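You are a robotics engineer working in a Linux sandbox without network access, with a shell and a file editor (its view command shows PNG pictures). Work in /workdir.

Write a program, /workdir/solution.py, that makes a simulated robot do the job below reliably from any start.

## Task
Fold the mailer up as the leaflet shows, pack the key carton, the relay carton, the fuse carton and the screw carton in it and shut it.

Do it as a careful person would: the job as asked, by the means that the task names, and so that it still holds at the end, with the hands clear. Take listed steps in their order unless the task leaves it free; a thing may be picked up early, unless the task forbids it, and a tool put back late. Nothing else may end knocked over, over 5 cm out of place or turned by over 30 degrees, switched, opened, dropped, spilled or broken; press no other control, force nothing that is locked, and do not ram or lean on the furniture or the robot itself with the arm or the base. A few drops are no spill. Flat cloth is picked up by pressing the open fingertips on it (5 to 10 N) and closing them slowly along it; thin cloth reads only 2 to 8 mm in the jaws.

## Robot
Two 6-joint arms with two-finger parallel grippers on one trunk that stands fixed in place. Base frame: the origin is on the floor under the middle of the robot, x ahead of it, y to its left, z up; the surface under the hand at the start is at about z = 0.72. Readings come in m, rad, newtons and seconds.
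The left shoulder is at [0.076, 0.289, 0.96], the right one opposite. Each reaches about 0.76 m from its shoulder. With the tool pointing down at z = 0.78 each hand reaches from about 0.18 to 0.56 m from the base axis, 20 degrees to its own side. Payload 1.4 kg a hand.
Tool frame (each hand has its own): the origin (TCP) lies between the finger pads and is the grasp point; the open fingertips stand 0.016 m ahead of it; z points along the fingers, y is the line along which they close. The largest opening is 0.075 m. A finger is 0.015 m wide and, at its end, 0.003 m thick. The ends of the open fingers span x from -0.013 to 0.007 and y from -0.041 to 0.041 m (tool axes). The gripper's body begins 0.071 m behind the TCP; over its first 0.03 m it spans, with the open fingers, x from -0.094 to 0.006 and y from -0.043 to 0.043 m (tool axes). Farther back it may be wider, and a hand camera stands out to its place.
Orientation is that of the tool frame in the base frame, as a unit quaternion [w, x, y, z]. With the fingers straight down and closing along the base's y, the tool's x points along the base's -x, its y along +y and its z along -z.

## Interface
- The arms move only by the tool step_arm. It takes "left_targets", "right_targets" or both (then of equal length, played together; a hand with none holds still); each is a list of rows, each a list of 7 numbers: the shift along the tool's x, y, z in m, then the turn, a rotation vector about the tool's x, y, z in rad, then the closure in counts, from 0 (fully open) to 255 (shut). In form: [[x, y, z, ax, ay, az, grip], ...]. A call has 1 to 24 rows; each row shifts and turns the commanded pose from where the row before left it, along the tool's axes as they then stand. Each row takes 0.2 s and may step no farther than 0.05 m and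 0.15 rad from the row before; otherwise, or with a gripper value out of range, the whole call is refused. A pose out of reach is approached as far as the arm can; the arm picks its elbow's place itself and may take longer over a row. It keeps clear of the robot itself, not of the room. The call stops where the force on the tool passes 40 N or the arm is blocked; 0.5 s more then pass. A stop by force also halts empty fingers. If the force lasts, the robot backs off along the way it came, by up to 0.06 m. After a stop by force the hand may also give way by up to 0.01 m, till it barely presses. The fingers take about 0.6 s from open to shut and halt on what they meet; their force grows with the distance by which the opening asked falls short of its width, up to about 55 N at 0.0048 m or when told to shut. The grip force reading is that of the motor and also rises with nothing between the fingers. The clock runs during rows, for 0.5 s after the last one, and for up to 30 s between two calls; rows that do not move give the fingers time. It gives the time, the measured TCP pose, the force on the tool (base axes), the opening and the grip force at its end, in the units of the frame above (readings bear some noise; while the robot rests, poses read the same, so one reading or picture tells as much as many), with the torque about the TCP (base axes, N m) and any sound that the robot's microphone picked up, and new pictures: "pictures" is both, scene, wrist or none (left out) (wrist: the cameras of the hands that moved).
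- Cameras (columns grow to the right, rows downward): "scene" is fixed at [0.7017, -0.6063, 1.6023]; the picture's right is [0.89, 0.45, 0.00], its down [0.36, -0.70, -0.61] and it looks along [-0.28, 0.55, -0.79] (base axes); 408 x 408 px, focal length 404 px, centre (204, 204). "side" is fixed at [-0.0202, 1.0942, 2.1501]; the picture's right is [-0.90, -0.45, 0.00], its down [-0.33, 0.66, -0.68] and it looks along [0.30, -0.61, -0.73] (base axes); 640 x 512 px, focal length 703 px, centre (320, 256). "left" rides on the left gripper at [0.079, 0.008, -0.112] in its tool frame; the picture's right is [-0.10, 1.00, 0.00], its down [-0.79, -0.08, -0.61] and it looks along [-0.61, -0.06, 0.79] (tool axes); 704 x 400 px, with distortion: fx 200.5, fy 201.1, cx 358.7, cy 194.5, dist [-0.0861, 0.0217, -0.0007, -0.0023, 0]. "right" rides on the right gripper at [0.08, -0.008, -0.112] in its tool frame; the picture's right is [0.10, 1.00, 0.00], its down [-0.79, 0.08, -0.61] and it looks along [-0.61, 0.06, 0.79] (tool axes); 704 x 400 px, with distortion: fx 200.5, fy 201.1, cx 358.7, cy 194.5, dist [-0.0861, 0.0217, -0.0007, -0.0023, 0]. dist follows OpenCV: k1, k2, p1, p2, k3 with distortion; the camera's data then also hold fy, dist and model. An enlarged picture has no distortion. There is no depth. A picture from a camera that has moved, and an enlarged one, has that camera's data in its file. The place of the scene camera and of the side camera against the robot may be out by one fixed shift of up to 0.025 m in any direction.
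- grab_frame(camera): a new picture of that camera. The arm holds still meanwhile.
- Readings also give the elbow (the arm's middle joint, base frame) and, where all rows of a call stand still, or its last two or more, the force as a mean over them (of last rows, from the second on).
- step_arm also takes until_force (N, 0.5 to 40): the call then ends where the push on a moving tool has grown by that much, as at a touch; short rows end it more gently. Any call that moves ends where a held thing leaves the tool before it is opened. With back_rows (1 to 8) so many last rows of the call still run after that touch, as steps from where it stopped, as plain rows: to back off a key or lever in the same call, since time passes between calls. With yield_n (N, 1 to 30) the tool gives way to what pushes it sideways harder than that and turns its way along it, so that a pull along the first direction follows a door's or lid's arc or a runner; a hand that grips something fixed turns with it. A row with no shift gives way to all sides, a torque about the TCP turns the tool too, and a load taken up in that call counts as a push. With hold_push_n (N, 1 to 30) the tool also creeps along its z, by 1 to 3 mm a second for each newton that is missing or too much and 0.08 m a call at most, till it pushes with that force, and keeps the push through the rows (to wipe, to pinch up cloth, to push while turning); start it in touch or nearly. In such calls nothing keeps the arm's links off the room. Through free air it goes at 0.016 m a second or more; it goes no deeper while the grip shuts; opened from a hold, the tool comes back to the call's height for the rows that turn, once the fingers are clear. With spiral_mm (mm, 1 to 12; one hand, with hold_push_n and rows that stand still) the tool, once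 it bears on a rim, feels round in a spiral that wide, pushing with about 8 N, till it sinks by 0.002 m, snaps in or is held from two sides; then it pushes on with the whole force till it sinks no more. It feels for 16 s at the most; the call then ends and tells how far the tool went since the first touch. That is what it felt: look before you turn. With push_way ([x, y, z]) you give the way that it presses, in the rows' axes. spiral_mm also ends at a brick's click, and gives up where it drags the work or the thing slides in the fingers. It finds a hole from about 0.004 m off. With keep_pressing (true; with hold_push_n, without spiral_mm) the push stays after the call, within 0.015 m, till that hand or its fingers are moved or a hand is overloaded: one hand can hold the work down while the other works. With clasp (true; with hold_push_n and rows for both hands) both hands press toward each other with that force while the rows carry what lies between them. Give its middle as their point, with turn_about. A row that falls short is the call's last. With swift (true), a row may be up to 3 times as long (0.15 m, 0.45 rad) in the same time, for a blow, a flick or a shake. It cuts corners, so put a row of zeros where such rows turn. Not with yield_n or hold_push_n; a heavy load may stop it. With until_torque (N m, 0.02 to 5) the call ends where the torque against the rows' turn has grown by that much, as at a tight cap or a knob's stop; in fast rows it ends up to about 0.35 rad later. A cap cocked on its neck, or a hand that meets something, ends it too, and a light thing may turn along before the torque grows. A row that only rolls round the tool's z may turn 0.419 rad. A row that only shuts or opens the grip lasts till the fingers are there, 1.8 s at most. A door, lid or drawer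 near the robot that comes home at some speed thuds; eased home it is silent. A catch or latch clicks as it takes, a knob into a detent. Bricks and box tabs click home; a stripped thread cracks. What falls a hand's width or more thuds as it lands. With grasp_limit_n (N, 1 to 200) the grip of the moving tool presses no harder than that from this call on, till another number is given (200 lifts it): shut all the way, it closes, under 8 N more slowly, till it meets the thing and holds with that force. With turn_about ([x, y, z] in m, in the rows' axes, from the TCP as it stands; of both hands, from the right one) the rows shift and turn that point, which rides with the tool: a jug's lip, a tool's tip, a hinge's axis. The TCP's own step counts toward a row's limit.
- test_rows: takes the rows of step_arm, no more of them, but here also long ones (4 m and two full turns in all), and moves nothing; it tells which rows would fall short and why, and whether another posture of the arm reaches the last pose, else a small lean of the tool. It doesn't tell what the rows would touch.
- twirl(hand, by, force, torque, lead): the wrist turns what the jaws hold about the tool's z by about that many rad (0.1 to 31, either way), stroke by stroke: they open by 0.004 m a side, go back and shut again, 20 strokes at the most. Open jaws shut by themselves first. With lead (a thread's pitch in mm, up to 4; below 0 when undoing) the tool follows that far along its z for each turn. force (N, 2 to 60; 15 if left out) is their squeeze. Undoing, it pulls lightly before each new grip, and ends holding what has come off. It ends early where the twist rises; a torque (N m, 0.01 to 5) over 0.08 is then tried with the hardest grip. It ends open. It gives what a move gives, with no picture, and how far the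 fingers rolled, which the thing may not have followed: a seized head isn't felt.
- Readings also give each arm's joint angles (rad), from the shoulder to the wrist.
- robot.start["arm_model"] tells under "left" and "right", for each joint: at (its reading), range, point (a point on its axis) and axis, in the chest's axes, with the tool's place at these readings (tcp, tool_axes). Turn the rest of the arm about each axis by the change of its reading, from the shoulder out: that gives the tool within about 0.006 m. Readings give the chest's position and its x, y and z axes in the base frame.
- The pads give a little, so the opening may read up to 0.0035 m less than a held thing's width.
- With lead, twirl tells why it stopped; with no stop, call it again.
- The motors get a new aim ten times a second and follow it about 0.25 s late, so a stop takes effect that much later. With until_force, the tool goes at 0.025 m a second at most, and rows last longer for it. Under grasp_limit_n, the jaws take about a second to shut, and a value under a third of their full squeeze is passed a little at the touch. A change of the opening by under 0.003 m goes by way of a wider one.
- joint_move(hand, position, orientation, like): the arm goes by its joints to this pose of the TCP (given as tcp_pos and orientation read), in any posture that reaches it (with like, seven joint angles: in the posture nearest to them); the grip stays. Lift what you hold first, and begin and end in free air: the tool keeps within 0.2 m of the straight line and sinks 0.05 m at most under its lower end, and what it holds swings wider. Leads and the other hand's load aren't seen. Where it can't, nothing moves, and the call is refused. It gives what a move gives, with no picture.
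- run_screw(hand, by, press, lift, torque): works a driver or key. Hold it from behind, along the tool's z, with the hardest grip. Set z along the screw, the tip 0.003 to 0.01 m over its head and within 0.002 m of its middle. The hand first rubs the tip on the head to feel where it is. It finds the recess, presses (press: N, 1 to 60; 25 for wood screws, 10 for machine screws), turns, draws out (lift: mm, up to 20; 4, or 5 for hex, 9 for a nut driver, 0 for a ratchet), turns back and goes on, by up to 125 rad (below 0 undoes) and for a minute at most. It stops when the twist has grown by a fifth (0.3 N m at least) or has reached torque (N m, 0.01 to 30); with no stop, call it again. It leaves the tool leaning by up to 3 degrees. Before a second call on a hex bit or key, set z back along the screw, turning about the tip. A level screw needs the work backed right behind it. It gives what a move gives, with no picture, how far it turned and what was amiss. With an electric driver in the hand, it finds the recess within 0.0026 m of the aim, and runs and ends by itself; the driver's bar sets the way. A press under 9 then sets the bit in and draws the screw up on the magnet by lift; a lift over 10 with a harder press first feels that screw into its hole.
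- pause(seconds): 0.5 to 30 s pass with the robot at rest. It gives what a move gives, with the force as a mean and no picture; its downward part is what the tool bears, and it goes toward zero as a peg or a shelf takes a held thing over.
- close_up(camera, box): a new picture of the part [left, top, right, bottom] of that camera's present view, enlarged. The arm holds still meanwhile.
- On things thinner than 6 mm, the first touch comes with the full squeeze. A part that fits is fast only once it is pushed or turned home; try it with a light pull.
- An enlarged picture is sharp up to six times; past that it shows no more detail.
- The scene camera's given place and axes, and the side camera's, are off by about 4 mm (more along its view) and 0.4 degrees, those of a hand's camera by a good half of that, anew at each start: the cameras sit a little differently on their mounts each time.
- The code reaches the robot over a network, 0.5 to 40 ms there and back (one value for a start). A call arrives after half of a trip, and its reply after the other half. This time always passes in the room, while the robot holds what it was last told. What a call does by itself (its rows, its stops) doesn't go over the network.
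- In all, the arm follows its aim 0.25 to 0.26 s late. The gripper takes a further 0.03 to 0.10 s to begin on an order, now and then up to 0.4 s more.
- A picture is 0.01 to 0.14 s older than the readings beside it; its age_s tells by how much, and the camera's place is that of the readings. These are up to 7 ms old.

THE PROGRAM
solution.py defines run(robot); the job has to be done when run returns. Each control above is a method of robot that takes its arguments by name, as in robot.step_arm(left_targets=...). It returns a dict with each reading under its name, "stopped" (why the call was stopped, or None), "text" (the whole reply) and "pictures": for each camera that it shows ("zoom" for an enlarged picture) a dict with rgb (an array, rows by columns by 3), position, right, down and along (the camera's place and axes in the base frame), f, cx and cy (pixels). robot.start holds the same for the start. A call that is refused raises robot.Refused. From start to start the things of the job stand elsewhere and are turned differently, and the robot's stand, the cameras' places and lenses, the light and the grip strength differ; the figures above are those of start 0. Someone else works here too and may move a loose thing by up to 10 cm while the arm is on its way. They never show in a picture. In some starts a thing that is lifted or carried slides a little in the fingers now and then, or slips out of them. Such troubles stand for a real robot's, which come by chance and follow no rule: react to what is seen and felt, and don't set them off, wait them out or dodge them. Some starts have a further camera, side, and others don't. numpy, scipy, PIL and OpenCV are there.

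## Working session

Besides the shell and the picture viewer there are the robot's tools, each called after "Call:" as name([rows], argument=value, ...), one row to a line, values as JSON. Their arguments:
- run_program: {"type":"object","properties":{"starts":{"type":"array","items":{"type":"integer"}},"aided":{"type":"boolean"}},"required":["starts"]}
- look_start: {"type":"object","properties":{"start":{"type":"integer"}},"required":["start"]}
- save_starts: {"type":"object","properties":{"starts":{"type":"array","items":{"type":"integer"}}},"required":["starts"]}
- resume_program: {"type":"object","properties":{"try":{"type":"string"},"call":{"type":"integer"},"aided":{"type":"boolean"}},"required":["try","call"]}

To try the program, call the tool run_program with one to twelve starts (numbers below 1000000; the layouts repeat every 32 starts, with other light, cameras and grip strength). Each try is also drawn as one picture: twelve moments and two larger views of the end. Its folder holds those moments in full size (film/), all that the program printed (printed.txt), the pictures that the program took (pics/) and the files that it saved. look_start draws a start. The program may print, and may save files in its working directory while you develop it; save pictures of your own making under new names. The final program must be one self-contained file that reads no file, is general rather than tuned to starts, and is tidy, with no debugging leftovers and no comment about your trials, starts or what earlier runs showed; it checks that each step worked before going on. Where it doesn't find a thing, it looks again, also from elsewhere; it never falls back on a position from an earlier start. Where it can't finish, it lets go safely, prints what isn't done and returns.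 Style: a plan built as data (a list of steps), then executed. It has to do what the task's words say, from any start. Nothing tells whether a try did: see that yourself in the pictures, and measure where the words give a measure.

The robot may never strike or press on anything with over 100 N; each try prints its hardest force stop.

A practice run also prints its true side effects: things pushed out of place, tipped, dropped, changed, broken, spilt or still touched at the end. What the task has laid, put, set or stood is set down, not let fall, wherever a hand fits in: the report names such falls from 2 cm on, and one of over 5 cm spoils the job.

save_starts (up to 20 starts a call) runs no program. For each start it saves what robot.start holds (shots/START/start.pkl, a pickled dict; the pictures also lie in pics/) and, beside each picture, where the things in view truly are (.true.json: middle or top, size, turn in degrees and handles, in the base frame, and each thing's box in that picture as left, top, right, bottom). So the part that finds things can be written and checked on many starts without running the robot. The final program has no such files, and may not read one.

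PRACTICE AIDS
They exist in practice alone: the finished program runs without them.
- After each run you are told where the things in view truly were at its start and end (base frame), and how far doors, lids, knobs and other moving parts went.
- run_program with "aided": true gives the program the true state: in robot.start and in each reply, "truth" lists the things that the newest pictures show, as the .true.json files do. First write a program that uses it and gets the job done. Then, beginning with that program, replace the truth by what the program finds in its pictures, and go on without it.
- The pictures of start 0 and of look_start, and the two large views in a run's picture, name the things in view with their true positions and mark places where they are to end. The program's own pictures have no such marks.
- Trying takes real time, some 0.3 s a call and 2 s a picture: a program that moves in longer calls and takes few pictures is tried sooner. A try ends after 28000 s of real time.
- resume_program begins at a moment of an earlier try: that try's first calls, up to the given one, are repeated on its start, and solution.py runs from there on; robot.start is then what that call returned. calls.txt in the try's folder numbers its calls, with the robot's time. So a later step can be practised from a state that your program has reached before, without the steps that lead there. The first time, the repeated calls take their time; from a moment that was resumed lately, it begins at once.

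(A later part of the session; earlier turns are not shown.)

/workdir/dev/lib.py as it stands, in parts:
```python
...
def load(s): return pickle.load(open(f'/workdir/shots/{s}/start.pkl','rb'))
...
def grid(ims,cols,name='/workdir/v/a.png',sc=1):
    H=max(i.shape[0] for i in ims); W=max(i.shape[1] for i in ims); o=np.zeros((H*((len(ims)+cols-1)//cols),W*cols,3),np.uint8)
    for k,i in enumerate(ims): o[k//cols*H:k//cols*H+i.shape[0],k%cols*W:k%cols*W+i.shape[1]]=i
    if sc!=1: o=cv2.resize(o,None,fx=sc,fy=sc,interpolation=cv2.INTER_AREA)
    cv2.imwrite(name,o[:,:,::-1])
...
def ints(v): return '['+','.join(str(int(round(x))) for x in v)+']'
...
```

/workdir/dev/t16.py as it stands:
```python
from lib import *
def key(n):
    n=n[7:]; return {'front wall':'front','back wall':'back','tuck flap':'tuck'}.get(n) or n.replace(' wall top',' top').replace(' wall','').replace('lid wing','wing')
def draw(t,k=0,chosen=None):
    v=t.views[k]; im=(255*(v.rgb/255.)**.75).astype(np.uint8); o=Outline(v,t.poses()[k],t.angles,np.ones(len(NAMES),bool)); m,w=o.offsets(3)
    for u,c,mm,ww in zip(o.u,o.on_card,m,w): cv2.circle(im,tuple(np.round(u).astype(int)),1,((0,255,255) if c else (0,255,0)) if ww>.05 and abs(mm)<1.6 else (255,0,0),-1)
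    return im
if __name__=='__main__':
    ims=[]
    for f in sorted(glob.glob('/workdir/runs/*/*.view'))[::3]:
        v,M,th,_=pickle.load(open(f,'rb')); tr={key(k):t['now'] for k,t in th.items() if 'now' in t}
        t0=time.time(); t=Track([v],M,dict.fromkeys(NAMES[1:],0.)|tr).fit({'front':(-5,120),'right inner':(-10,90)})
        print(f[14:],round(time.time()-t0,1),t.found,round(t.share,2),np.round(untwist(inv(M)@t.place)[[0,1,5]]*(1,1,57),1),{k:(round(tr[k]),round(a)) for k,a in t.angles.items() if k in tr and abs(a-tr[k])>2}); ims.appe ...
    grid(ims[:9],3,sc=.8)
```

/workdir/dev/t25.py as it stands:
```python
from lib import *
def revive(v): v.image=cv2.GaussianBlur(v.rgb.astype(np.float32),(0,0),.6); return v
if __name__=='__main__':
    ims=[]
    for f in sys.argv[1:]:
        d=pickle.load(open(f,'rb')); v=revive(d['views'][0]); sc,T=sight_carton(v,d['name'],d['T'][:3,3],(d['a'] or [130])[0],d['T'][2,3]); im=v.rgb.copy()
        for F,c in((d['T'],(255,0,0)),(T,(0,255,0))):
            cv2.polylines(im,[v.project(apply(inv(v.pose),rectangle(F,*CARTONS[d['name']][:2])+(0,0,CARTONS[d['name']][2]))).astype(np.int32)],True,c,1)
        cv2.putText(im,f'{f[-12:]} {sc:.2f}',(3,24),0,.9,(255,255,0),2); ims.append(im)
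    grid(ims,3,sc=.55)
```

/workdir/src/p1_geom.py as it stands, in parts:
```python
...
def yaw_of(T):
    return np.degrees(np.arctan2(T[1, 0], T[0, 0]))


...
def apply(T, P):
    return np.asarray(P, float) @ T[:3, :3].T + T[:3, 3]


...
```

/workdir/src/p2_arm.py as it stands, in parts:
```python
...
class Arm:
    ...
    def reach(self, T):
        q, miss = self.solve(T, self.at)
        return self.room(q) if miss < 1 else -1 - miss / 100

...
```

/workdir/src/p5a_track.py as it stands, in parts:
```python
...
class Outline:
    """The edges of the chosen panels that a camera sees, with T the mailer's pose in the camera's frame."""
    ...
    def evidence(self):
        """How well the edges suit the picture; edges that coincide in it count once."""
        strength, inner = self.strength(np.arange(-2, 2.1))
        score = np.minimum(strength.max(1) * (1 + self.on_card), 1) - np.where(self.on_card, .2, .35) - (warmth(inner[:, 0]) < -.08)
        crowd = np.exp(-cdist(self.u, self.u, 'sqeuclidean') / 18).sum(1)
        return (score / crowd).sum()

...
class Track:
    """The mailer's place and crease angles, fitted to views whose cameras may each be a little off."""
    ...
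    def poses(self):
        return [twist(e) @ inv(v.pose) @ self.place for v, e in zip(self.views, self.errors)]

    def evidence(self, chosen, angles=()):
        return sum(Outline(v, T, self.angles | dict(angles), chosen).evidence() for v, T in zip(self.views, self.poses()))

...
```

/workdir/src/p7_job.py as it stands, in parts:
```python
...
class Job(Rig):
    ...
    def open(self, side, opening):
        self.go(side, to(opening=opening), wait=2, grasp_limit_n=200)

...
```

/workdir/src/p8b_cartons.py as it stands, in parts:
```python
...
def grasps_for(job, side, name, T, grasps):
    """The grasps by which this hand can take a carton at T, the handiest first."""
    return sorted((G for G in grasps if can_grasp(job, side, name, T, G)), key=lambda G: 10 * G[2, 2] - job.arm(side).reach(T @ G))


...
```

```bash
cd /workdir; for s in 97 62; do echo "== $s"; sed -n '/^6 slide/,$p' runs/092_start$s/log.txt | grep -v '#[0-9]* [0-9]*s pinch' | cut -c1-130; done; for s in 37 53 70 71 79 93 108 74 82 54; do echo "== $s" $(grep -h -B1 '^7 fold_front #\|^8 start_back #\|^9 fold_back #' runs/092_start$s/log.txt | grep see | sed 's/mv[^ ]* //' | cut -c1-80); done
```

```text
== 97
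6 slide #51 138s
7 fold_front() #88-97 FAIL the edge slipped from the fingers
      d[-3,-5],-0.3
  see#106 0.97/667 mv[1,0],-0.0 d[-2,-6],-0.4 F0 lfe0 rfe1 
6 slide #106 172s
7 fold_front() #107-116 FAIL the edge slipped from the fingers
      d[-2,-6],-0.4
  see#125 0.98/667 mv[-1,-1],-0.0 d[-2,-7],-0.4 F1 lfe0 rfe0 
6 slide #125 207s
7 fold_front() #126-135 FAIL the edge slipped from the fingers
    F5  d[-2,-7],-0.4
  see#144 0.97/655 mv[0,1],0.0 d[-3,-6],-0.3 F5 lfe-0 rfe0 
END 25 144
== 62
6 slide #41 145s
7 fold_front() #92-97 FAIL stopped in row 1 (right hand): the force on the tool passed its limit at 40 N (the readings are from af
      d[2,-11],-0.2
  see#108 0.96/636 mv[0,11],1.0 d[3,-12],-0.2 F1 lfe1 rfe1 
6 slide #108 170s
  see#133 0.96/656 mv[-1,0],-0.0 d[2,-12],-0.2 F1 lfe1 rfe1 
7 fold_front() #109-133 FAIL the front panel stands at 1 degrees
      d[2,-12],-0.2
  see#142 0.96/663 mv[0,0],0.1 d[2,-12],-0.1 F1 lfe0 rfe1 
6 slide #142 237s
  see#167 0.96/646 mv[2,4],1.9 d[2,-12],-0.2 F6 lfe0 rfe0 
7 fold_front() #143-167 FAIL the front panel stands at 6 degrees
      d[2,-12],-0.2
  see#176 0.95/649 mv[0,0],0.1 d[2,-12],-0.1 F6 lfe-0 rfe-0 
END 25 176
== 37 see#116 0.97/746 d[14,-6],-2.8 F87 lfe-38 rfe-37 see#135 0.90/649 d[14,-6],-2.7 B30 lbe-2(0) rbe-2(0) see#153 0.73/698 d[14,-6],-2.8 B96 lbe-37 rbe-37 [rw10]
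== 53 see#70 0.83/690 d[0,7],-0.0 F85 lfe-37 rfe-37 see#89 0.74/608 d[0,7],0.1 B28 lbe-2(0) rbe-2 see#106 0.66/636 d[0,8],-0.0 B94 lbe-38 rbe-40 [rw11]
== 70 see#115 0.87/678 d[-1,-2],0.3 F86 lfe-38 rfe-37 see#134 0.79/602 d[-2,-1],0.4 B26 lbe-1 rbe-2 see#155 0.52/512+ d[-1,-1],-0.0 B97 lbe-41 rbe-39 [rw11]
== 71 see#81 0.97/760 d[-1,7],0.6 F87 lfe-38 rfe-38 see#100 0.89/655 d[-2,8],0.7 B30 lbe-3(0) rbe-2(0) see#119 0.76/732 d[-2,7],0.7 B97 lbe-39 rbe-40 [rw11]
== 79 see#124 0.93/751 d[4,6],-0.7 F86 lfe-36 rfe-36 see#143 0.82/660 d[3,7],-0.6 B29 lbe-2(0) rbe-2(0) see#161 0.70/701 d[3,7],-0.6 B96 lbe-35 rbe-36 [rw11]
== 93 see#129 0.88/762 d[10,5],-0.6 F87 lfe-38 rfe-38 see#148 0.74/631 d[9,5],-0.5 B23 lbe1 rbe0
== 108 see#105 0.85/646 d[-1,1],0.3 F87 lfe-39 rfe-37 see#124 0.76/577 d[-3,2],0.4 B28 lbe-1 rbe-2(0)
== 74 see#80 0.94/743 d[3,-11],-0.0 F86 lfe-37 rfe-36 see#99 0.87/648 d[3,-11],-0.8 B27 lbe-1 rbe-2
== 82 see#105 0.94/722 d[8,-2],-1.5 F86 lfe-37 rfe-37 see#124 0.86/624 d[7,-1],-1.4 B30 lbe-2 rbe-2(0)
== 54 see#115 0.98/772 d[3,-9],-0.3 F86 lfe-35 rfe-35
```

```bash
cd /workdir; for s in 108 74 93 37; do echo "== $s"; awk '/^== 9/{n++} n==1' runs/092_start$s/trace.txt | head -13 | cut -c1-150; done; ls runs/092_start108/*.png runs/092_start108/film | head -30
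```

```text
== 108
== 9 fold the back wall up
#125 236s fold_back:102 R[173,201,33] e[-2,-2,-2] F[1,1,1] L[-183,-17,2] e[-3,-2,0] F[-1,-1,23] 
#126 242s fold_back:103 R[74,41,127] e[-1,-15,-4] F[0,3,0] 
#127 243s fold_back:104 R[73,15,97] e[1,-17,-6] F[0,3,0] 
#128 244s fold_back:104 R[72,16,67] e[2,-9,-5] F[0,-1,1] 
#129 245s fold_back:104 R[69,19,54] e[2,-7,-4] F[0,0,1] 
#130 246s fold_back:104 R[68,21,40] e[3,-7,-6] F[0,-2,0] 
#131 249s bend_home:37 R[87,-7,3] e[22,-21,-26] F[1,2,13] 
#133 256s fold_back:106 R[209,94,123] e[-1,-1,-2] F[-1,-2,0] 
#134 258s fold_back:107 R[200,-30,118] e[0,0,-2] F[1,1,0] 
#135 261s fold_back:108 L[-199,-29,119] e[1,1,-1] F[0,1,0] 
#136 262s fold_back:108 R[200,-29,118] e[-1,-1,-2] F[0,-1,0] L[-199,-32,119] e[1,0,-1] F[1,0,0] 
#139 270s fold_back:109 L[-225,-32,145] e[0,0,0] F[0,0,-1] R[224,-29,142] e[-1,-1,-3] F[-1,0,0] 
== 74
== 9 fold the back wall up
#100 201s fold_back:102 R[175,201,35] e[0,-2,0] F[1,-1,0] L[-183,-17,2] e[-3,-2,0] F[-1,0,24] 
#101 206s fold_back:103 R[74,40,129] e[-1,-16,-2] F[0,2,0] 
#102 208s fold_back:104 R[73,12,99] e[1,-20,-3] F[0,3,0] 
#103 209s fold_back:104 R[73,15,69] e[3,-10,-4] F[0,1,1] 
#104 210s fold_back:104 R[69,20,54] e[1,-6,-4] F[1,0,1] 
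#105 211s fold_back:104 R[68,20,40] e[3,-7,-6] F[0,0,1] 
#106 214s bend_home:37 R[90,-16,2] e[25,-30,-27] F[2,1,13] 
#108 221s fold_back:106 R[209,93,127] e[-1,-2,2] F[-2,-2,0] 
#109 222s fold_back:107 R[199,-32,121] e[-1,-2,1] F[1,1,0] 
#110 226s fold_back:108 L[-199,-29,120] e[1,1,0] F[1,0,-1] 
#111 227s fold_back:108 R[199,-40,121] e[0,-3,1] F[0,2,0] L[-201,-23,118] e[0,-1,-2] F[0,-1,-1] 
#114 234s fold_back:109 L[-226,-22,144] e[0,-1,-1] F[0,0,-1] R[223,-41,145] e[0,-2,0] F[0,0,-1] 
== 93
== 9 fold the back wall up
#149 282s fold_back:102 R[175,205,37] e[0,2,2] F[2,1,0] L[-183,-14,4] e[-3,1,2] F[-3,-1,27] 
#150 287s fold_back:103 R[82,61,130] e[7,5,-1] F[2,4,1] 
#151 288s fold_back:104 R[84,30,100] e[12,-2,-2] F[2,5,0] 
#152 290s fold_back:104 R[67,19,72] e[-3,-5,-1] F[0,2,1] 
#153 291s fold_back:104 R[66,20,56] e[-1,-5,-2] F[0,1,2] 
#154 292s fold_back:104 R[65,21,46] e[0,-6,0] F[1,0,2] 
#155 295s bend_home:37 R[61,15,35] e[-4,1,6] F[0,3,21] 
#156 296s bend_home:37 R[62,13,32] e[-3,-1,3] F[0,3,21] 
#157 298s bend_home:37 R[64,11,30] e[-1,-2,1] F[0,3,19] 
#158 299s bend_home:37 R[66,10,26] e[1,-4,-3] F[0,2,18] 
#159 301s bend_home:37 R[69,9,23] e[4,-4,-6] F[0,3,17] 
#161 308s fold_back:106 R[211,96,128] e[1,1,3] F[-1,-3,0] 
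== 37
== 9 fold the back wall up
#136 263s fold_back:102 R[174,202,32] e[-1,-1,-2] F[1,2,0] L[-184,-14,4] e[-4,1,2] F[-1,0,24] 
#137 268s fold_back:103 R[80,54,128] e[5,-1,-4] F[1,3,1] 
#138 270s fold_back:104 R[84,27,96] e[12,-5,-6] F[3,4,1] 
#139 271s fold_back:104 R[66,18,71] e[-4,-7,-1] F[0,2,1] 
#140 272s fold_back:104 R[65,20,57] e[-2,-5,-1] F[0,1,2] 
#141 273s fold_back:104 R[63,21,48] e[-2,-6,2] F[0,0,6] 
#142 276s bend_home:37 R[58,13,35] e[-7,-1,6] F[0,4,22] 
#143 278s bend_home:37 R[58,10,33] e[-7,-3,4] F[0,4,21] 
#144 279s bend_home:37 R[59,10,31] e[-6,-4,2] F[0,4,21] 
#145 281s bend_home:37 R[64,7,25] e[-1,-7,-4] F[-1,5,18] 
#146 282s bend_home:37 R[65,6,23] e[0,-7,-6] F[-2,5,18] 
#148 290s fold_back:106 R[211,95,124] e[1,0,-1] F[1,2,0] 
runs/092_start108/film.png
runs/092_start108/z145.png

runs/092_start108/film:
00_0s.png
01_12s.png
02_49s.png
03_65s.png
04_90s.png
05_108s.png
06_141s.png
07_175s.png
08_223s.png
09_262s.png
10_333s.png
11_380s.png
```

```bash
cd /workdir/dev; grep -h 'see#1[2-4]\|FAIL\|^  *[A-Z]' ../runs/092_start108/log.txt | cut -c1-150 | head; awk '/^== 8/{n++} n==1' ../runs/092_start108/trace.txt | sed -n '9,17p' | cut -c1-140; python3 - <<'E'
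from over import *
d=pickle.load(open('/workdir/runs/092_start108/see124.pk','rb')); print(d['truth'],d['mailer']['centre'],d['mailer']['tilt'])
ims=[v.rgb[:,100:604] for v in d['views']]
d=pickle.load(open('/workdir/runs/092_start108/see144.pk','rb')) if os.path.exists('/workdir/runs/092_start108/see144.pk') else None
for f in('08_223s','09_262s'): ims.append(cv2.resize(cv2.imread(f'/workdir/runs/092_start108/film/{f}.png')[:,:,::-1],(400,400)))
grid(ims,2)
E
```

```text
  see#124 0.76/577 mv[-1,0],0.1 d[-3,2],0.4 B28 lbe-1 rbe-2(0) 
  see#145 0.47/352+ mv[0,0],0.0 B28 lbe-1 rbe-2 
9 fold_back() #124-145 FAIL the mailer is not seen
#114 204s pinch_up:29 R[72,194,54] e[-3,-3,-5] F[-1,2,-1] 
#115 209s start_back:80 R[163,190,51] e[-2,0,1] F[-1,-2,0] L[-57,-18,2] e[-2,-3,0] F[0,0,24] 
#116 212s start_back:81 R[157,188,3] e[-3,-2,0] F[-1,-1,2] 
#117 216s start_back:82 R[101,188,0] e[4,-2,-3] F[3,0,0] 
#118 220s start_back:83 R[100,103,113] e[3,-1,-10] F[1,3,-3] 
#119 223s start_back:84 R[189,180,46] e[-1,-2,-1] F[-2,-2,0] 
#120 225s start_back:85 R[199,-30,118] e[-1,0,-2] F[0,1,-1] 
#121 229s start_back:86 L[-200,-28,119] e[0,2,-1] F[0,1,0] 
#122 230s start_back:86 R[199,-29,118] e[-1,-1,-2] F[1,-1,0] L[-199,-32,119] e[0,1,-1] F[0,1,-1] 
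{'left inner': 0.0, 'right inner': -0.0, 'left top': 0.0, 'right top': -0.0, 'left front ear': -38.1, 'right front ear': -38.1, 'left outer': 0.0, 'right outer': 0.0, 'right back ear': 0.3, 'left back ear': 0.0} [0.4, -0.081, 0.721] 0
```

View /workdir/v/a.png

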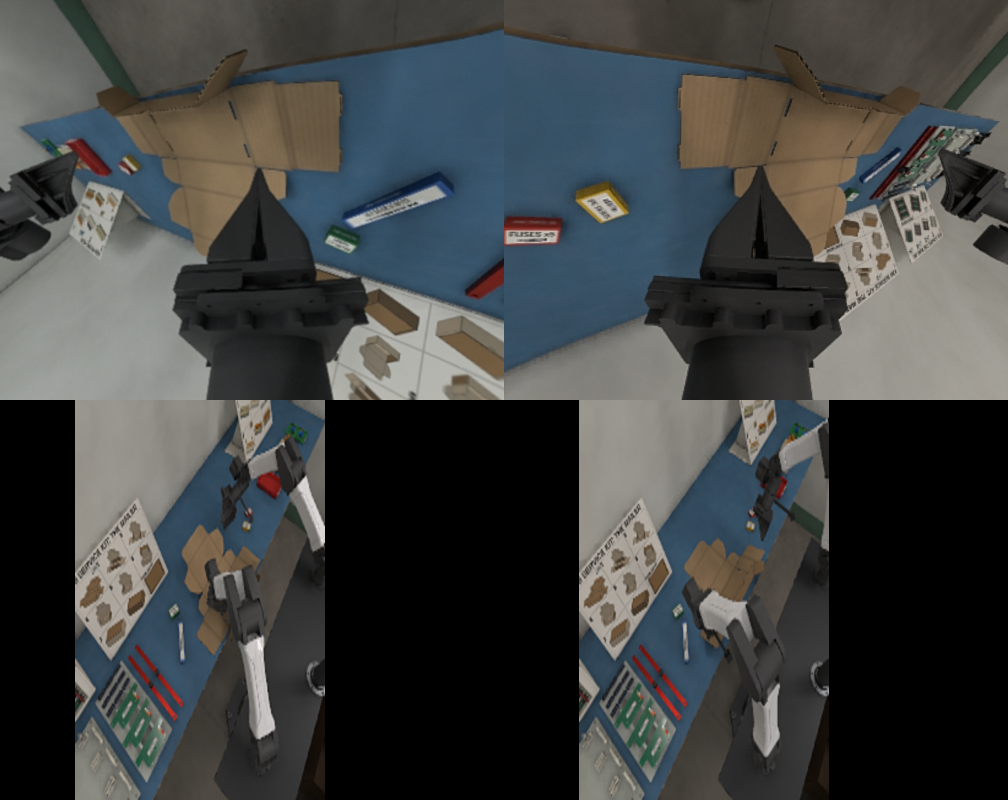

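```bash
cd /workdir; echo 93; sed -n '/^5 clear/,$p' runs/092_start93/log.txt | grep -v 'pick:\|transfer:\|park:' | cut -c1-170 | head -32; echo 79; sed -n '/^21 press/,$p' runs/092_start79/log.txt | cut -c1-150 | head -40;  awk '/^== 28/{n++} n==1' runs/092_start79/trace.txt | head -8 | cut -c1-150
```

```text
93
5 clear('screw',) #42-54 FAIL a pose was out of reach
      d[4,5],-1.2
5 clear #63 127s
  see#76 0.80/608 mv[1,0],0.1 d[5,4],-1.0 
  see#92 0.88/655 mv[-7,28],-8.8 d[8,7],-0.8 
  see#95 0.79/598 mv[2,0],-0.0 d[10,7],-0.8 
  see#104 0.86/653 mv[1,7],0.1 d[9,6],-0.9 
6 slide #73 173s
  see#129 0.88/762 mv[1,0],0.3 d[10,5],-0.6 F87 lfe-38 rfe-38 
7 fold_front #105 226s
  see#148 0.74/631 mv[-1,0],0.1 d[9,5],-0.5 B23 lbe1 rbe0 
8 start_back #129 275s
  see#166 0.67/586 mv[1,0],-0.2 d[10,5],-0.6 B3 lbe-68 rbe28 [rw10]
9 fold_back() #148-166 FAIL the back panel stands at 3 degrees
    rw10 rfe-38 lfe-38  d[10,5],-0.6
  see#175 0.67/591 mv[0,-1],0.1 d[9,4],-0.5 B4 lbe-70 rbe29 [rw10]
8 start_back() #175-178 FAIL the mailer is not where it was
    rbe-4 rw10 lfe-38 rfe-29  d[-14,-69],-19.5 tilt31
  see#187 0.63/513 mv[8,81],25.3 d[13,-1],-1.3 B16 lbe-78(-25) BAD rbe-6 [rfe-30]
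  #188 347s start_back:78 R[122,125,118] e[2,5,8] F[0,-2,0] !!room[ 0.23  1.23  0.45  0.98  1.43 -0.23] 
  #189 349s pinch_up:20 R[78,196,55] e[4,-1,20] F[0,-7,5] !!room[ 0.26  1.43  0.45  0.51  1.43 -0.14] 
8 start_back() #187-190 FAIL the mailer is not where it was
    rw10 lid12 ro2 B57 lfe-38  d[-14,-44],-10.3 tilt27
  #193 351s - L[-235,-11,118] e[0,-1,-2] F[0,1,1] R[78,196,55] e[4,-1,20] F[0,-6,5] !!room[ 0.26  1.43  0.45  0.51  1.43 -0.14] 
  #194 352s - L[-235,-11,118] e[0,-1,-2] F[0,0,1] R[78,196,55] e[4,-1,20] F[-1,-6,4] !!room[ 0.26  1.43  0.45  0.51  1.43 -0.14] 
  #195 354s - L[-249,-6,190] e[0,-1,-1] F[0,0,-1] R[79,185,109] e[4,3,3] F[0,1,0] !!room[ 0.25  1.28  0.45  0.68  1.42 -0.15] 
  #196 356s - R[78,182,125] e[3,0,-5] F[1,1,0] !!room[ 0.25  1.24  0.45  0.71  1.42 -0.14] L[-249,-6,190] e[0,-1,-1] F[0,-1,-1] 
  see#199 0.60/481 mv[26,44],14.2 d[12,-4],-1.0 B23(72) BAD lbe27(-18) BAD rbe-16 [rfe-30]
  #200 370s fold_back:102 R[218,161,90] e[43,-42,56] F[-1,-1,-1] !!room[ 0.17  1.67  0.45 -0.29  1.34  0.69] L[-186,-18,5] e[-6,-3,3] F[0,0,-1] STOP stopped in row 17 (ri
9 fold_back() #199-200 FAIL stopped in row 17 (right hand): the force on the tool passed its limit at 40 N (the readings are from after the stop); the commanded pose is n
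    lfe-38 rw10 lbe-18 rbe-14  d[12,-4],-1.0
  see#211 0.59/487 mv[0,0],0.0 d[12,-4],-1.0 B25(72) BAD lbe33(-18) BAD rbe-13 [rfe-30]
79
21 press_ridge #282 547s
  see#300 0.68/659 mv[0,0],0.1 d[3,7],-0.8 F90 B86 
22 press_ridge #291 564s
  see#311 0.73/706 mv[2,-2],0.3 d[3,8],-0.7 F90 B86 
23 carry #300 582s
  pick:51#313 k [509,237] d[11,-8],-2
  transfer:71#318 k [376,0] d[6,-5],-4 tilt19
  pack:152#322 k [415,-1] d[8,-6],-2
24 pack #311 609s
  pick:51#325 r [568,347] d[15,-5],0
  transfer:71#330 r [348,40] d[7,-2],-7 tilt9
  pack:152#334 r [362,40] d[9,-5],-1
25 pack #323 635s
  pick:51#337 f [514,-376] d[1,-6],-2
  transfer:71#342 f [352,-12] d[6,0],2 tilt10
  pack:152#346 f [365,-6] d[9,4],1 tilt11
26 pack #335 665s
  pick:51#349 s [496,-446] d[3,-8],-2
  transfer:71#354 s [352,-55] d[6,0],1 tilt10
  pack:152#358 s [366,-50] d[8,3],-0 tilt6
27 pack #347 695s
28 fold_wing(1,) #359-362 FAIL the front wall was missed
    F91 rfe90 rt93 ri86 ro90 rbe90 B91 lid-3 lfe90  d[71,244],-90.7 tilt66
  see#378 0.22/177+ mv[0,0],0.0 B86 lid0 lw0 rw0 tuck0 
  #382 736s - L[-290,-32,267] e[1,-1,1] F[0,-1,-1] !!room[-0.23  0.25  1.53  1.49  1.06 -0.41] R[289,-34,265] e[-1,0,-1] F[0,0,-1] 
  #383 736s - R[289,-34,265] e[-1,0,-1] F[0,0,0] L[-290,-32,267] e[1,-1,1] F[0,-1,-1] !!room[-0.23  0.25  1.53  1.49  1.06 -0.41] 
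  see#393 0.22/178+ mv[0,0],0.0 B86 lid0 lw0 rw0 tuck0 
  #397 764s - L[-289,-33,264] e[1,-2,-2] F[1,-2,0] !!room[-0.23  0.25  1.53  1.49  1.06 -0.41] R[290,-35,266] e[0,0,0] F[-1,-1,-1] 
  #398 765s - R[290,-34,266] e[0,0,0] F[0,0,0] L[-289,-33,265] e[1,-2,-1] F[0,-1,-1] !!room[-0.23  0.25  1.53  1.49  1.06 -0.41] 
  see#408 0.22/172+ mv[0,0],0.0 B86 lid0 lw0 rw0 tuck0 
END 4 408
== 28 fold the right wing
#360 699s take_front:143 L[-72,-62,36] e[-4,0,2] F[0,0,1] 
#361 700s take_front:145 L[-71,-61,35] e[-3,1,1] F[0,1,1] 
#362 701s take_front:146 L[-72,-62,34] e[-4,0,0] F[1,0,0] 
>> 28 fold_wing(1,) #359-362 FAIL the front wall was missed
>>     F91 rfe90 rt93 ri86 ro90 rbe90 B91 lid-3 lfe90  d[71,244],-90.7 tilt66
#365 703s - L[-72,-62,33] e[-4,0,-1] F[-1,0,1] R[198,-30,122] e[-2,0,2] F[-2,1,1] 
#366 704s - L[-72,-62,33] e[-4,0,-1] F[0,1,0] R[198,-30,122] e[-2,0,2] F[-1,2,0] 
```

```bash
cd /workdir/dev; head -12 ../runs/092_start79/log.txt | cut -c1-140; grep -m2 'see#' ../runs/092_start79/log.txt | cut -c1-100; cat t27.py | head -30; python3 - <<'E'
from over import *
d=pickle.load(open('/workdir/runs/092_start93/see166.pk','rb'))
for v in d['views']: v.image=cv2.GaussianBlur(v.rgb.astype(np.float32),(0,0),.6)
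t=Track(d['views'],d['after'],d['angles']); ch=~CARRIED[:,[NAMES.index(n) for n in('left back ear','right back ear')]].any(1)
print([(b,round(t.evidence(ch,{'back':b}))) for b in range(0,126,8)])
ims=[]
for v,T in zip(t.views,t.poses()):
    im=v.rgb.copy()
    for b,c in((3,(255,0,0)),(96,(0,255,0))):
        o=Outline(v,T,t.angles|{'back':b},CARRIED[:,NAMES.index('back')])
        for u in o.u: cv2.circle(im,tuple(map(int,u)),1,c,-1)
    ims.append(im)
grid(ims,2)
E
```

```text
0 survey() #0-21 FAIL the blank was not seen well enough
      d[-8,9],0.1
  #26 23s - L[-438,128,255] e[0,-1,1] F[0,-1,-2] !!room[-0.2   0.35  1.37  1.49  1.6  -1.8 ] R[418,-37,248] e[1,-1,-2] F[-1,-3,-2] 
  #27 24s - R[419,-37,248] e[1,0,-2] F[0,-1,0] L[-439,128,254] e[-1,-1,0] F[0,0,-1] !!room[-0.2   0.35  1.37  1.49  1.6  -1.8 ] 
  locate k [509,237] d[11,-8],-0
  locate r [562,346] d[9,-6],-1
  locate f [619,-285] d[1,-11],-2
  locate s [535,-250] d[3,-5],1
0 survey #28 45s d[5,8],-1.3 cpu15
  edge232 goal[395,-70]
  pick:51#51 f [622,-283] d[4,-9],-0
  transfer:71#55 f [518,-366] d[5,-10],1 tilt1
  see#72 0.73/466 mv[0,-1],-0.2 d[5,7],-1.5 
  see#82 0.88/649 mv[0,3],-1.0 d[4,7],-1.0 
from lib import *
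from t25 import revive
from t16 import draw
import multiprocessing as mp
cv2.setNumThreads(1)
def SH(n): return {'front':'F','back':'B','lid':'lid','tuck':'tuck'}.get(n) or ''.join(w[0] for w in n.split())
def conv(L):
    if not isinstance(L,dict): return L
    o=[]
    for n,r in L.items():
        if n.endswith('outer'): o+=flap_shapes(n.split()[0])
        elif not n.endswith(('top','inner')): o+=span(n,*r)
    return o
def run(f):
    d=pickle.load(open(f,'rb')); L=conv(d['loose']); t0=time.time()
    t=Track([revive(v) for v in d['views']],d['place'],d['angles']).fit(L); return d,L,t,time.time()-t0
def f1(f):
    d,L,t,dt=run(f); tr=d['truth']
    bad={n for n in creases_in(L) if n in tr and abs(tr[n]-t.angles[n])>4}
    if bad or dt>4 or t.share<.6: return f"{f[14:-3]} {dt:.1f}s {t.share:.2f} "+' '.join(f"{SH(n)}{t.angles[n]:.0f}({tr[n]:.0f})" for n in bad)
if __name__=='__main__':
    F=sorted(sum((glob.glob(f'/workdir/runs/{a}*/see*.pk') for a in sys.argv[1:]),[]))
    R=mp.Pool(2).map(f1,F); print(len(F)); print('\n'.join(r for r in R if r))
[(0, 17), (8, 20), (16, 17), (24, 16), (32, 14), (40, 13), (48, 11), (56, 10), (64, 8), (72, 6), (80, 6), (88, 8), (96, 17), (104, 6), (112, -3), (120, 0)]
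```

View /workdir/v/a.png

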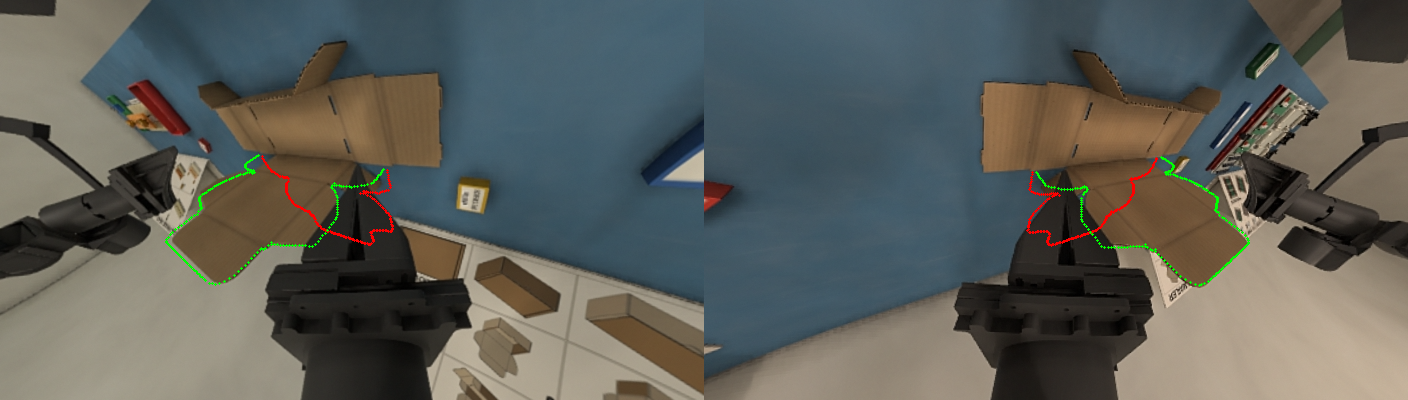

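```bash
cd /workdir; for s in 70 53; do echo == $s; sed -n '/^27 pack/,$p' runs/092_start$s/log.txt | cut -c1-130 | head -22; done; for s in 70 53 37; do echo $s; grep 'pinch_wing\|take_front:146' runs/092_start$s/trace.txt | grep -v '>>' | sed -n '/pinch_wing/,$p' | cut -c1-150 | head -$([ $s = 70 ] && echo 18 || echo 9); done
```

```text
== 70
27 pack #372 767s
28 fold_wing(1,) #384-392 FAIL the wing is not between the fingers
    rw21 lfe90 F91 li87 lt93 lo90 rt93 lbe90 rbe90  d[2,2],0.7 tilt1
  see#401 0.67/624 mv[2,-10],-5.0 d[0,-1],0.7 B93 lid-2 lw-2 rw22 tuck0 
  see#417 0.70/659 mv[-1,1],0.0 d[-1,0],0.7 lid-4 rw99(95) 
28 fold_wing #401 834s
29 fold_tuck() #417-425 FAIL the wing is not between the fingers
    rfe90 lw21 ri87 ro90 rt92 F91 lid2 lt92 rbe90 lbe90  d[-1,1],-0.3 tilt1
  see#434 0.55/534 mv[-9,-15],12.6 d[-1,-1],0.3 B93 lid-1 lw20 rw98(95) tuck-0 
  #439 891s pinch_wing:19 L[-56,56,121] e[-3,8,-1] F[-3,0,0] !!room[0.19 0.61 2.04 0.14 0.74 2.01] 
  #440 892s pinch_wing:21 L[-56,69,122] e[-2,9,1] F[0,2,1] !!room[0.19 0.61 2.05 0.13 0.74 2.01] 
  #441 893s pinch_wing:22 L[-56,67,122] e[-2,7,1] F[-1,1,0] !!room[0.19 0.61 2.05 0.13 0.74 2.01] 
  #442 894s pinch_wing:23 L[-56,67,122] e[-2,7,1] F[-1,0,1] !!room[0.19 0.61 2.05 0.13 0.74 2.01] 
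29 fold_tuck() #434-442 FAIL the wing is not between the fingers
    rfe90 lw21 ri87 rt92 ro90 F91 rbe90 lt92 lbe90  d[-3,1],1.3 tilt2
  #445 897s - L[-56,67,121] e[-2,7,0] F[0,1,1] !!room[0.19 0.61 2.05 0.13 0.74 2.01] R[70,-64,34] e[2,-2,0] F[1,1,3] gap2.0 
  #446 898s - L[-56,67,121] e[-2,7,0] F[-1,1,0] !!room[0.19 0.61 2.05 0.13 0.74 2.01] R[70,-64,34] e[2,-2,0] F[-1,-1,1] 
  see#451 0.57/546 mv[-2,-8],3.8 d[-1,-1],0.1 B92 lid0 lw22 rw96 tuck-1 
  #456 930s pinch_wing:19 L[-55,57,120] e[-2,9,-2] F[-1,0,0] !!room[0.19 0.57 2.1  0.12 0.75 2.01] 
  #457 931s pinch_wing:21 L[-55,69,121] e[-1,9,0] F[0,2,1] !!room[0.19 0.57 2.11 0.1  0.75 2.01] 
  #458 932s pinch_wing:22 L[-54,68,121] e[0,8,0] F[1,1,0] !!room[0.19 0.57 2.11 0.1  0.75 2.01] 
  #459 934s pinch_wing:23 L[-54,68,121] e[0,8,0] F[0,1,1] !!room[0.19 0.57 2.11 0.1  0.75 2.01] 
== 53
27 pack #306 655s
  see#334 0.76/723 mv[-1,0],-0.5 d[0,8],0.0 lid3 rw95 
28 fold_wing #318 689s
29 fold_tuck() #334-342 FAIL the wing is not between the fingers
    rfe90 lw22 ri86 rt93 ro90 F91 lt91 rbe90 lbe90  d[-2,6],1.0 tilt2
  see#351 0.77/750 mv[-1,-4],2.9 d[0,8],-0.1 B90 lid3 lw23 rw95 tuck-3 
29 fold_tuck #351 768s
  see#376 0.92/242 mv[5,4],0.9 d[1,7],-0.2 lid4 [tuck117] [lw122]
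30 swing_lid #374 792s
  see#397 0.97/837 mv[0,2],-0.1 d[0,8],-0.3 lid95 
31 press_lid #390 809s
END 0 397
70
#388 778s pinch_wing:18 R[133,84,122] e[-2,-1,0] F[0,0,0] L[-67,-63,31] e[1,-1,-3] F[1,0,13] gap2.2 
#389 784s pinch_wing:19 R[58,55,122] e[5,7,0] F[1,0,0] 
#390 784s pinch_wing:21 R[58,68,122] e[4,8,1] F[1,1,2] 
#391 786s pinch_wing:22 R[57,67,121] e[3,7,0] F[0,1,0] 
#392 787s pinch_wing:23 R[57,67,121] e[3,7,0] F[0,0,1] 
#404 807s take_front:146 L[-70,-60,33] e[-2,2,-1] F[1,0,3] gap2.2 
#405 812s pinch_wing:18 R[136,82,121] e[2,-3,-2] F[0,-1,0] L[-67,-60,32] e[1,3,-2] F[1,0,12] gap2.2 
#406 817s pinch_wing:19 R[55,43,117] e[2,-5,-5] F[2,-3,1] 
#407 818s pinch_wing:21 R[55,57,117] e[1,-3,-4] F[1,-1,1] 
#408 819s pinch_wing:22 R[56,57,117] e[2,-3,-4] F[2,-1,1] gap6.3 
#409 820s pinch_wing:23 R[56,57,117] e[2,-3,-4] F[3,0,0] gap6.3 
#420 842s take_front:146 R[71,-63,30] e[3,-1,-4] F[1,0,1] gap1.9 
#421 846s pinch_wing:18 L[-132,83,121] e[2,-2,-1] F[1,0,1] R[69,-63,30] e[1,0,-4] F[0,0,11] gap1.9 
#422 851s pinch_wing:19 L[-57,55,123] e[-5,7,1] F[-2,-1,1] 
#423 852s pinch_wing:21 L[-58,68,122] e[-4,8,1] F[-2,3,1] 
#424 853s pinch_wing:22 L[-58,65,121] e[-4,5,0] F[0,0,0] 
#425 855s pinch_wing:23 L[-58,65,120] e[-4,5,-1] F[-1,0,1] 
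#437 881s take_front:146 R[70,-63,34] e[2,-1,0] F[-1,-1,3] gap2.0 
53
#322 666s pinch_wing:18 R[134,84,123] e[0,-1,0] F[-1,0,0] L[-73,-62,30] e[-5,-1,-4] F[-1,-1,13] gap2.4 
#323 671s pinch_wing:19 R[56,43,120] e[4,-5,-2] F[1,-3,0] 
#324 672s pinch_wing:21 R[57,57,120] e[3,-3,-1] F[1,-1,1] 
#325 673s pinch_wing:22 R[56,56,120] e[2,-4,-1] F[2,-1,1] gap6.5 
#326 675s pinch_wing:23 R[56,56,120] e[2,-4,-1] F[2,0,2] gap6.5 
#337 696s take_front:146 R[72,-64,34] e[4,-2,0] F[0,-1,1] gap2.2 
#338 701s pinch_wing:18 L[-132,87,122] e[2,2,0] F[-1,0,1] R[71,-64,34] e[3,-2,0] F[1,0,12] gap2.2 
#339 706s pinch_wing:19 L[-58,58,123] e[-5,10,1] F[-2,0,1] 
#340 707s pinch_wing:21 L[-59,70,123] e[-5,10,2] F[-1,1,2] 
37
#375 756s pinch_wing:18 R[133,83,121] e[-1,-1,-1] F[0,-1,1] L[-69,-62,34] e[-1,-1,0] F[0,0,13] gap2.2 
#376 761s pinch_wing:19 R[55,45,120] e[3,-3,-3] F[2,-2,0] 
#377 762s pinch_wing:21 R[55,57,119] e[1,-3,-2] F[1,0,2] 
#378 763s pinch_wing:22 R[56,57,118] e[2,-3,-3] F[3,-1,0] gap6.4 
#379 764s pinch_wing:23 R[56,57,118] e[2,-3,-3] F[1,0,0] gap6.4 
#390 786s take_front:146 R[71,-62,33] e[3,0,-1] F[0,0,2] gap2.1 
#391 790s pinch_wing:18 L[-133,83,121] e[1,-2,-2] F[0,-1,1] R[67,-62,33] e[-1,0,-1] F[-2,1,11] gap2.1 
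#392 795s pinch_wing:19 L[-55,42,119] e[-3,-6,-4] F[-2,-2,1] 
#393 796s pinch_wing:21 L[-56,56,118] e[-2,-4,-3] F[-1,0,0] 
```

```bash
cd /workdir; for s in 70 37; do echo $s; grep -v '>>' runs/092_start$s/trace.txt | grep -B4 -m2 'start_side.*STOP' | cut -c1-130;done; echo; for s in 53 71 79; do grep 'start_side' runs/092_start$s/trace.txt | grep -v '>>' | head -3 | cut -c1-130; done; grep -v '>>' runs/092_start71/trace.txt | grep -B2 -m1 'pick.*STOP' | cut -c1-130; grep 'pick:51.* r ' runs/092_start71/log.txt | head -2;  grep -h 'out of reach' runs/092_start93/trace.txt | grep -v '>>'| head -1 | cut -c1-400
```

```text
70
#180 388s take_front:143 L[-67,-68,34] e[1,2,0] F[0,0,0] 
#181 389s take_front:145 L[-67,-68,33] e[1,1,-1] F[0,1,1] 
#182 391s take_front:146 L[-67,-66,34] e[1,4,0] F[-1,-1,1] gap2.3 
#183 394s start_side:210 R[260,-12,5] e[2,0,1] F[-1,0,1] L[-67,-61,47] e[1,1,-1] F[1,0,-1] gap2.3 
#184 395s start_side:211 R[239,-11,8] e[20,1,4] F[1,0,0] STOP stopped in row 5 (right hand): the force on the tool passed its limi
--
#196 415s take_front:143 L[-69,-64,33] e[-1,0,-1] F[0,0,1] 
#197 416s take_front:145 L[-70,-65,32] e[-2,0,-2] F[-1,0,0] 
#198 418s take_front:146 L[-71,-64,33] e[-3,1,-1] F[-1,-2,-1] gap2.0 
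#199 421s start_side:210 R[258,-13,4] e[1,-1,0] F[-1,-2,1] L[-72,-62,48] e[-4,0,0] F[2,1,-1] gap2.0 
#200 422s start_side:211 R[246,-12,5] e[26,0,1] F[0,0,0] STOP stopped in row 4 (right hand): the force on the tool passed its limi
37
#192 413s take_front:143 R[69,-66,33] e[1,-3,-1] F[-1,0,1] 
#193 415s take_front:145 R[70,-66,32] e[2,-3,-2] F[0,-1,1] 
#194 416s take_front:146 R[70,-63,32] e[2,0,-2] F[0,0,2] gap1.8 
#195 419s start_side:210 L[-260,-9,3] e[-2,3,-1] F[1,-1,1] R[70,-63,49] e[2,-1,1] F[-1,0,-2] gap1.8 
#196 420s start_side:211 L[-247,-11,6] e[-28,1,2] F[-1,0,0] STOP stopped in row 4 (left hand): the force on the tool passed its li

#145 317s start_side:210 R[261,-12,3] e[3,0,-1] F[-1,-1,0] L[-73,-64,46] e[-5,-2,-2] F[0,2,0] gap2.2 
#146 318s start_side:211 R[222,-15,3] e[2,-3,-1] F[1,0,-1] 
#147 321s start_side:212 L[-70,-62,32] e[-2,0,-2] F[1,1,14] gap2.2 
#158 350s start_side:210 R[256,-10,4] e[-1,2,0] F[0,-1,1] L[-71,-66,45] e[-3,-4,-3] F[1,0,-1] gap2.1 
#159 352s start_side:211 R[218,-12,3] e[-1,0,-1] F[2,1,-1] 
#160 354s start_side:212 L[-68,-66,33] e[0,-4,-1] F[-1,-1,12] gap2.1 
#189 370s start_side:210 R[256,-11,4] e[-1,1,0] F[-1,-1,2] L[-72,-62,48] e[-4,0,0] F[2,1,0] gap2.0 
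#190 371s start_side:211 R[219,-13,3] e[-1,-1,-1] F[2,1,0] 
#191 374s start_side:212 L[-70,-64,34] e[-2,-2,0] F[-2,-1,13] gap2.0 
#291 593s pack:153 L[-201,-34,118] e[-1,-4,-2] F[0,-1,1] 
== 25 pack the relay carton
#292 597s pick:50 L[-210,-139,86] e[-1,7,22] F[0,0,0] STOP stopped in row 15 (left hand): the arm was blocked (arm near the robot'
#54 95s pick:50 L[-150,-188,81] e[-67,-3,16] F[-4,-1,0]  | left hand out of reach, approached as far as the arm can: row 14 (row 14: the arm would meet the other arm; short by 0.022 m and 0.07 rad)
```

```bash
cd /workdir/dev; grep -A22 '^#292 ' ../runs/092_start71/full.txt | grep -v right_ | cut -c1-200 | head -14; python3 - <<'E'
from over import *
st=pickle.load(open('/workdir/runs/092_start71/s291.st','rb')); j=object.__new__(Job); j.__dict__.update(st)
T=j.cartons['relay']; print(ints(T[:2,3]),yaw_of(T))
for G in grasps_for(j,-1,'relay',T,UPRIGHT+LEANING):
    A=T@G; print(round(np.degrees(np.arccos(-G[2,2]))),ints(apply(A,(86,0,-117))),ints(apply(A,[(-94, 43, -70), (-94, -43, -70), (6, 43, -70), (6, -43, -70)])[:,0]),round(j.arm(-1).reach(A),2))
E
grep -l "near the robot" ../runs/*/full.txt | tr '\n' ' '; cp ../runs/092_start71/film/11*.png /workdir/v/a.png
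```

```text
#292 t: 596.7
left_tcp_pos: [0.238, 0.2096, 0.822]
left_orientation: [-0.008, 0.741, 0.671, -0.022]
left_force: [0.0, 0.4, 0.5]
left_torque: [-0.02, 0.0, -0.07]
left_finger_gap: 0.0747
left_grasp_force: 0.1
left_joint angles: [0.627, 0.04, 0.0, 2.461, 0.665, 1.531, -1.044]
left_elbow: [0.0866, 0.2834, 1.2247]
left joints allow a turn about the tool's z of: [0.873, -3.316]
chest position: [0.0001, -0.0001, 0.9599]
chest axes: [[1.0, 0.0, 0.0], [0.0, 1.0, 0.0], [0.0, 0.0, 1.0]]
stops so far: 1
stopped in row 15 (left hand): the arm was blocked (arm near the robot's body); the commanded pose is now the measured one
[235,206] 79.4999999998455
0 [251,290,857] [260,176,278,194] 0.45
0 [220,123,857] [210,295,192,277] 0.34
12 [255,315,838] [264,179,282,197] 0.37
12 [225,152,873] [213,298,195,280] 0.34
12 [215,97,838] [207,291,189,273] 0.23
24 [212,211,882] [363,347,273,257] 0.75
24 [231,183,882] [215,300,199,283] 0.4
24 [259,336,813] [268,184,285,200] 0.33
34 [239,206,885] [368,352,286,271] 0.54
34 [236,210,885] [216,301,201,286] 0.48
../runs/092_start71/full.txt 
```

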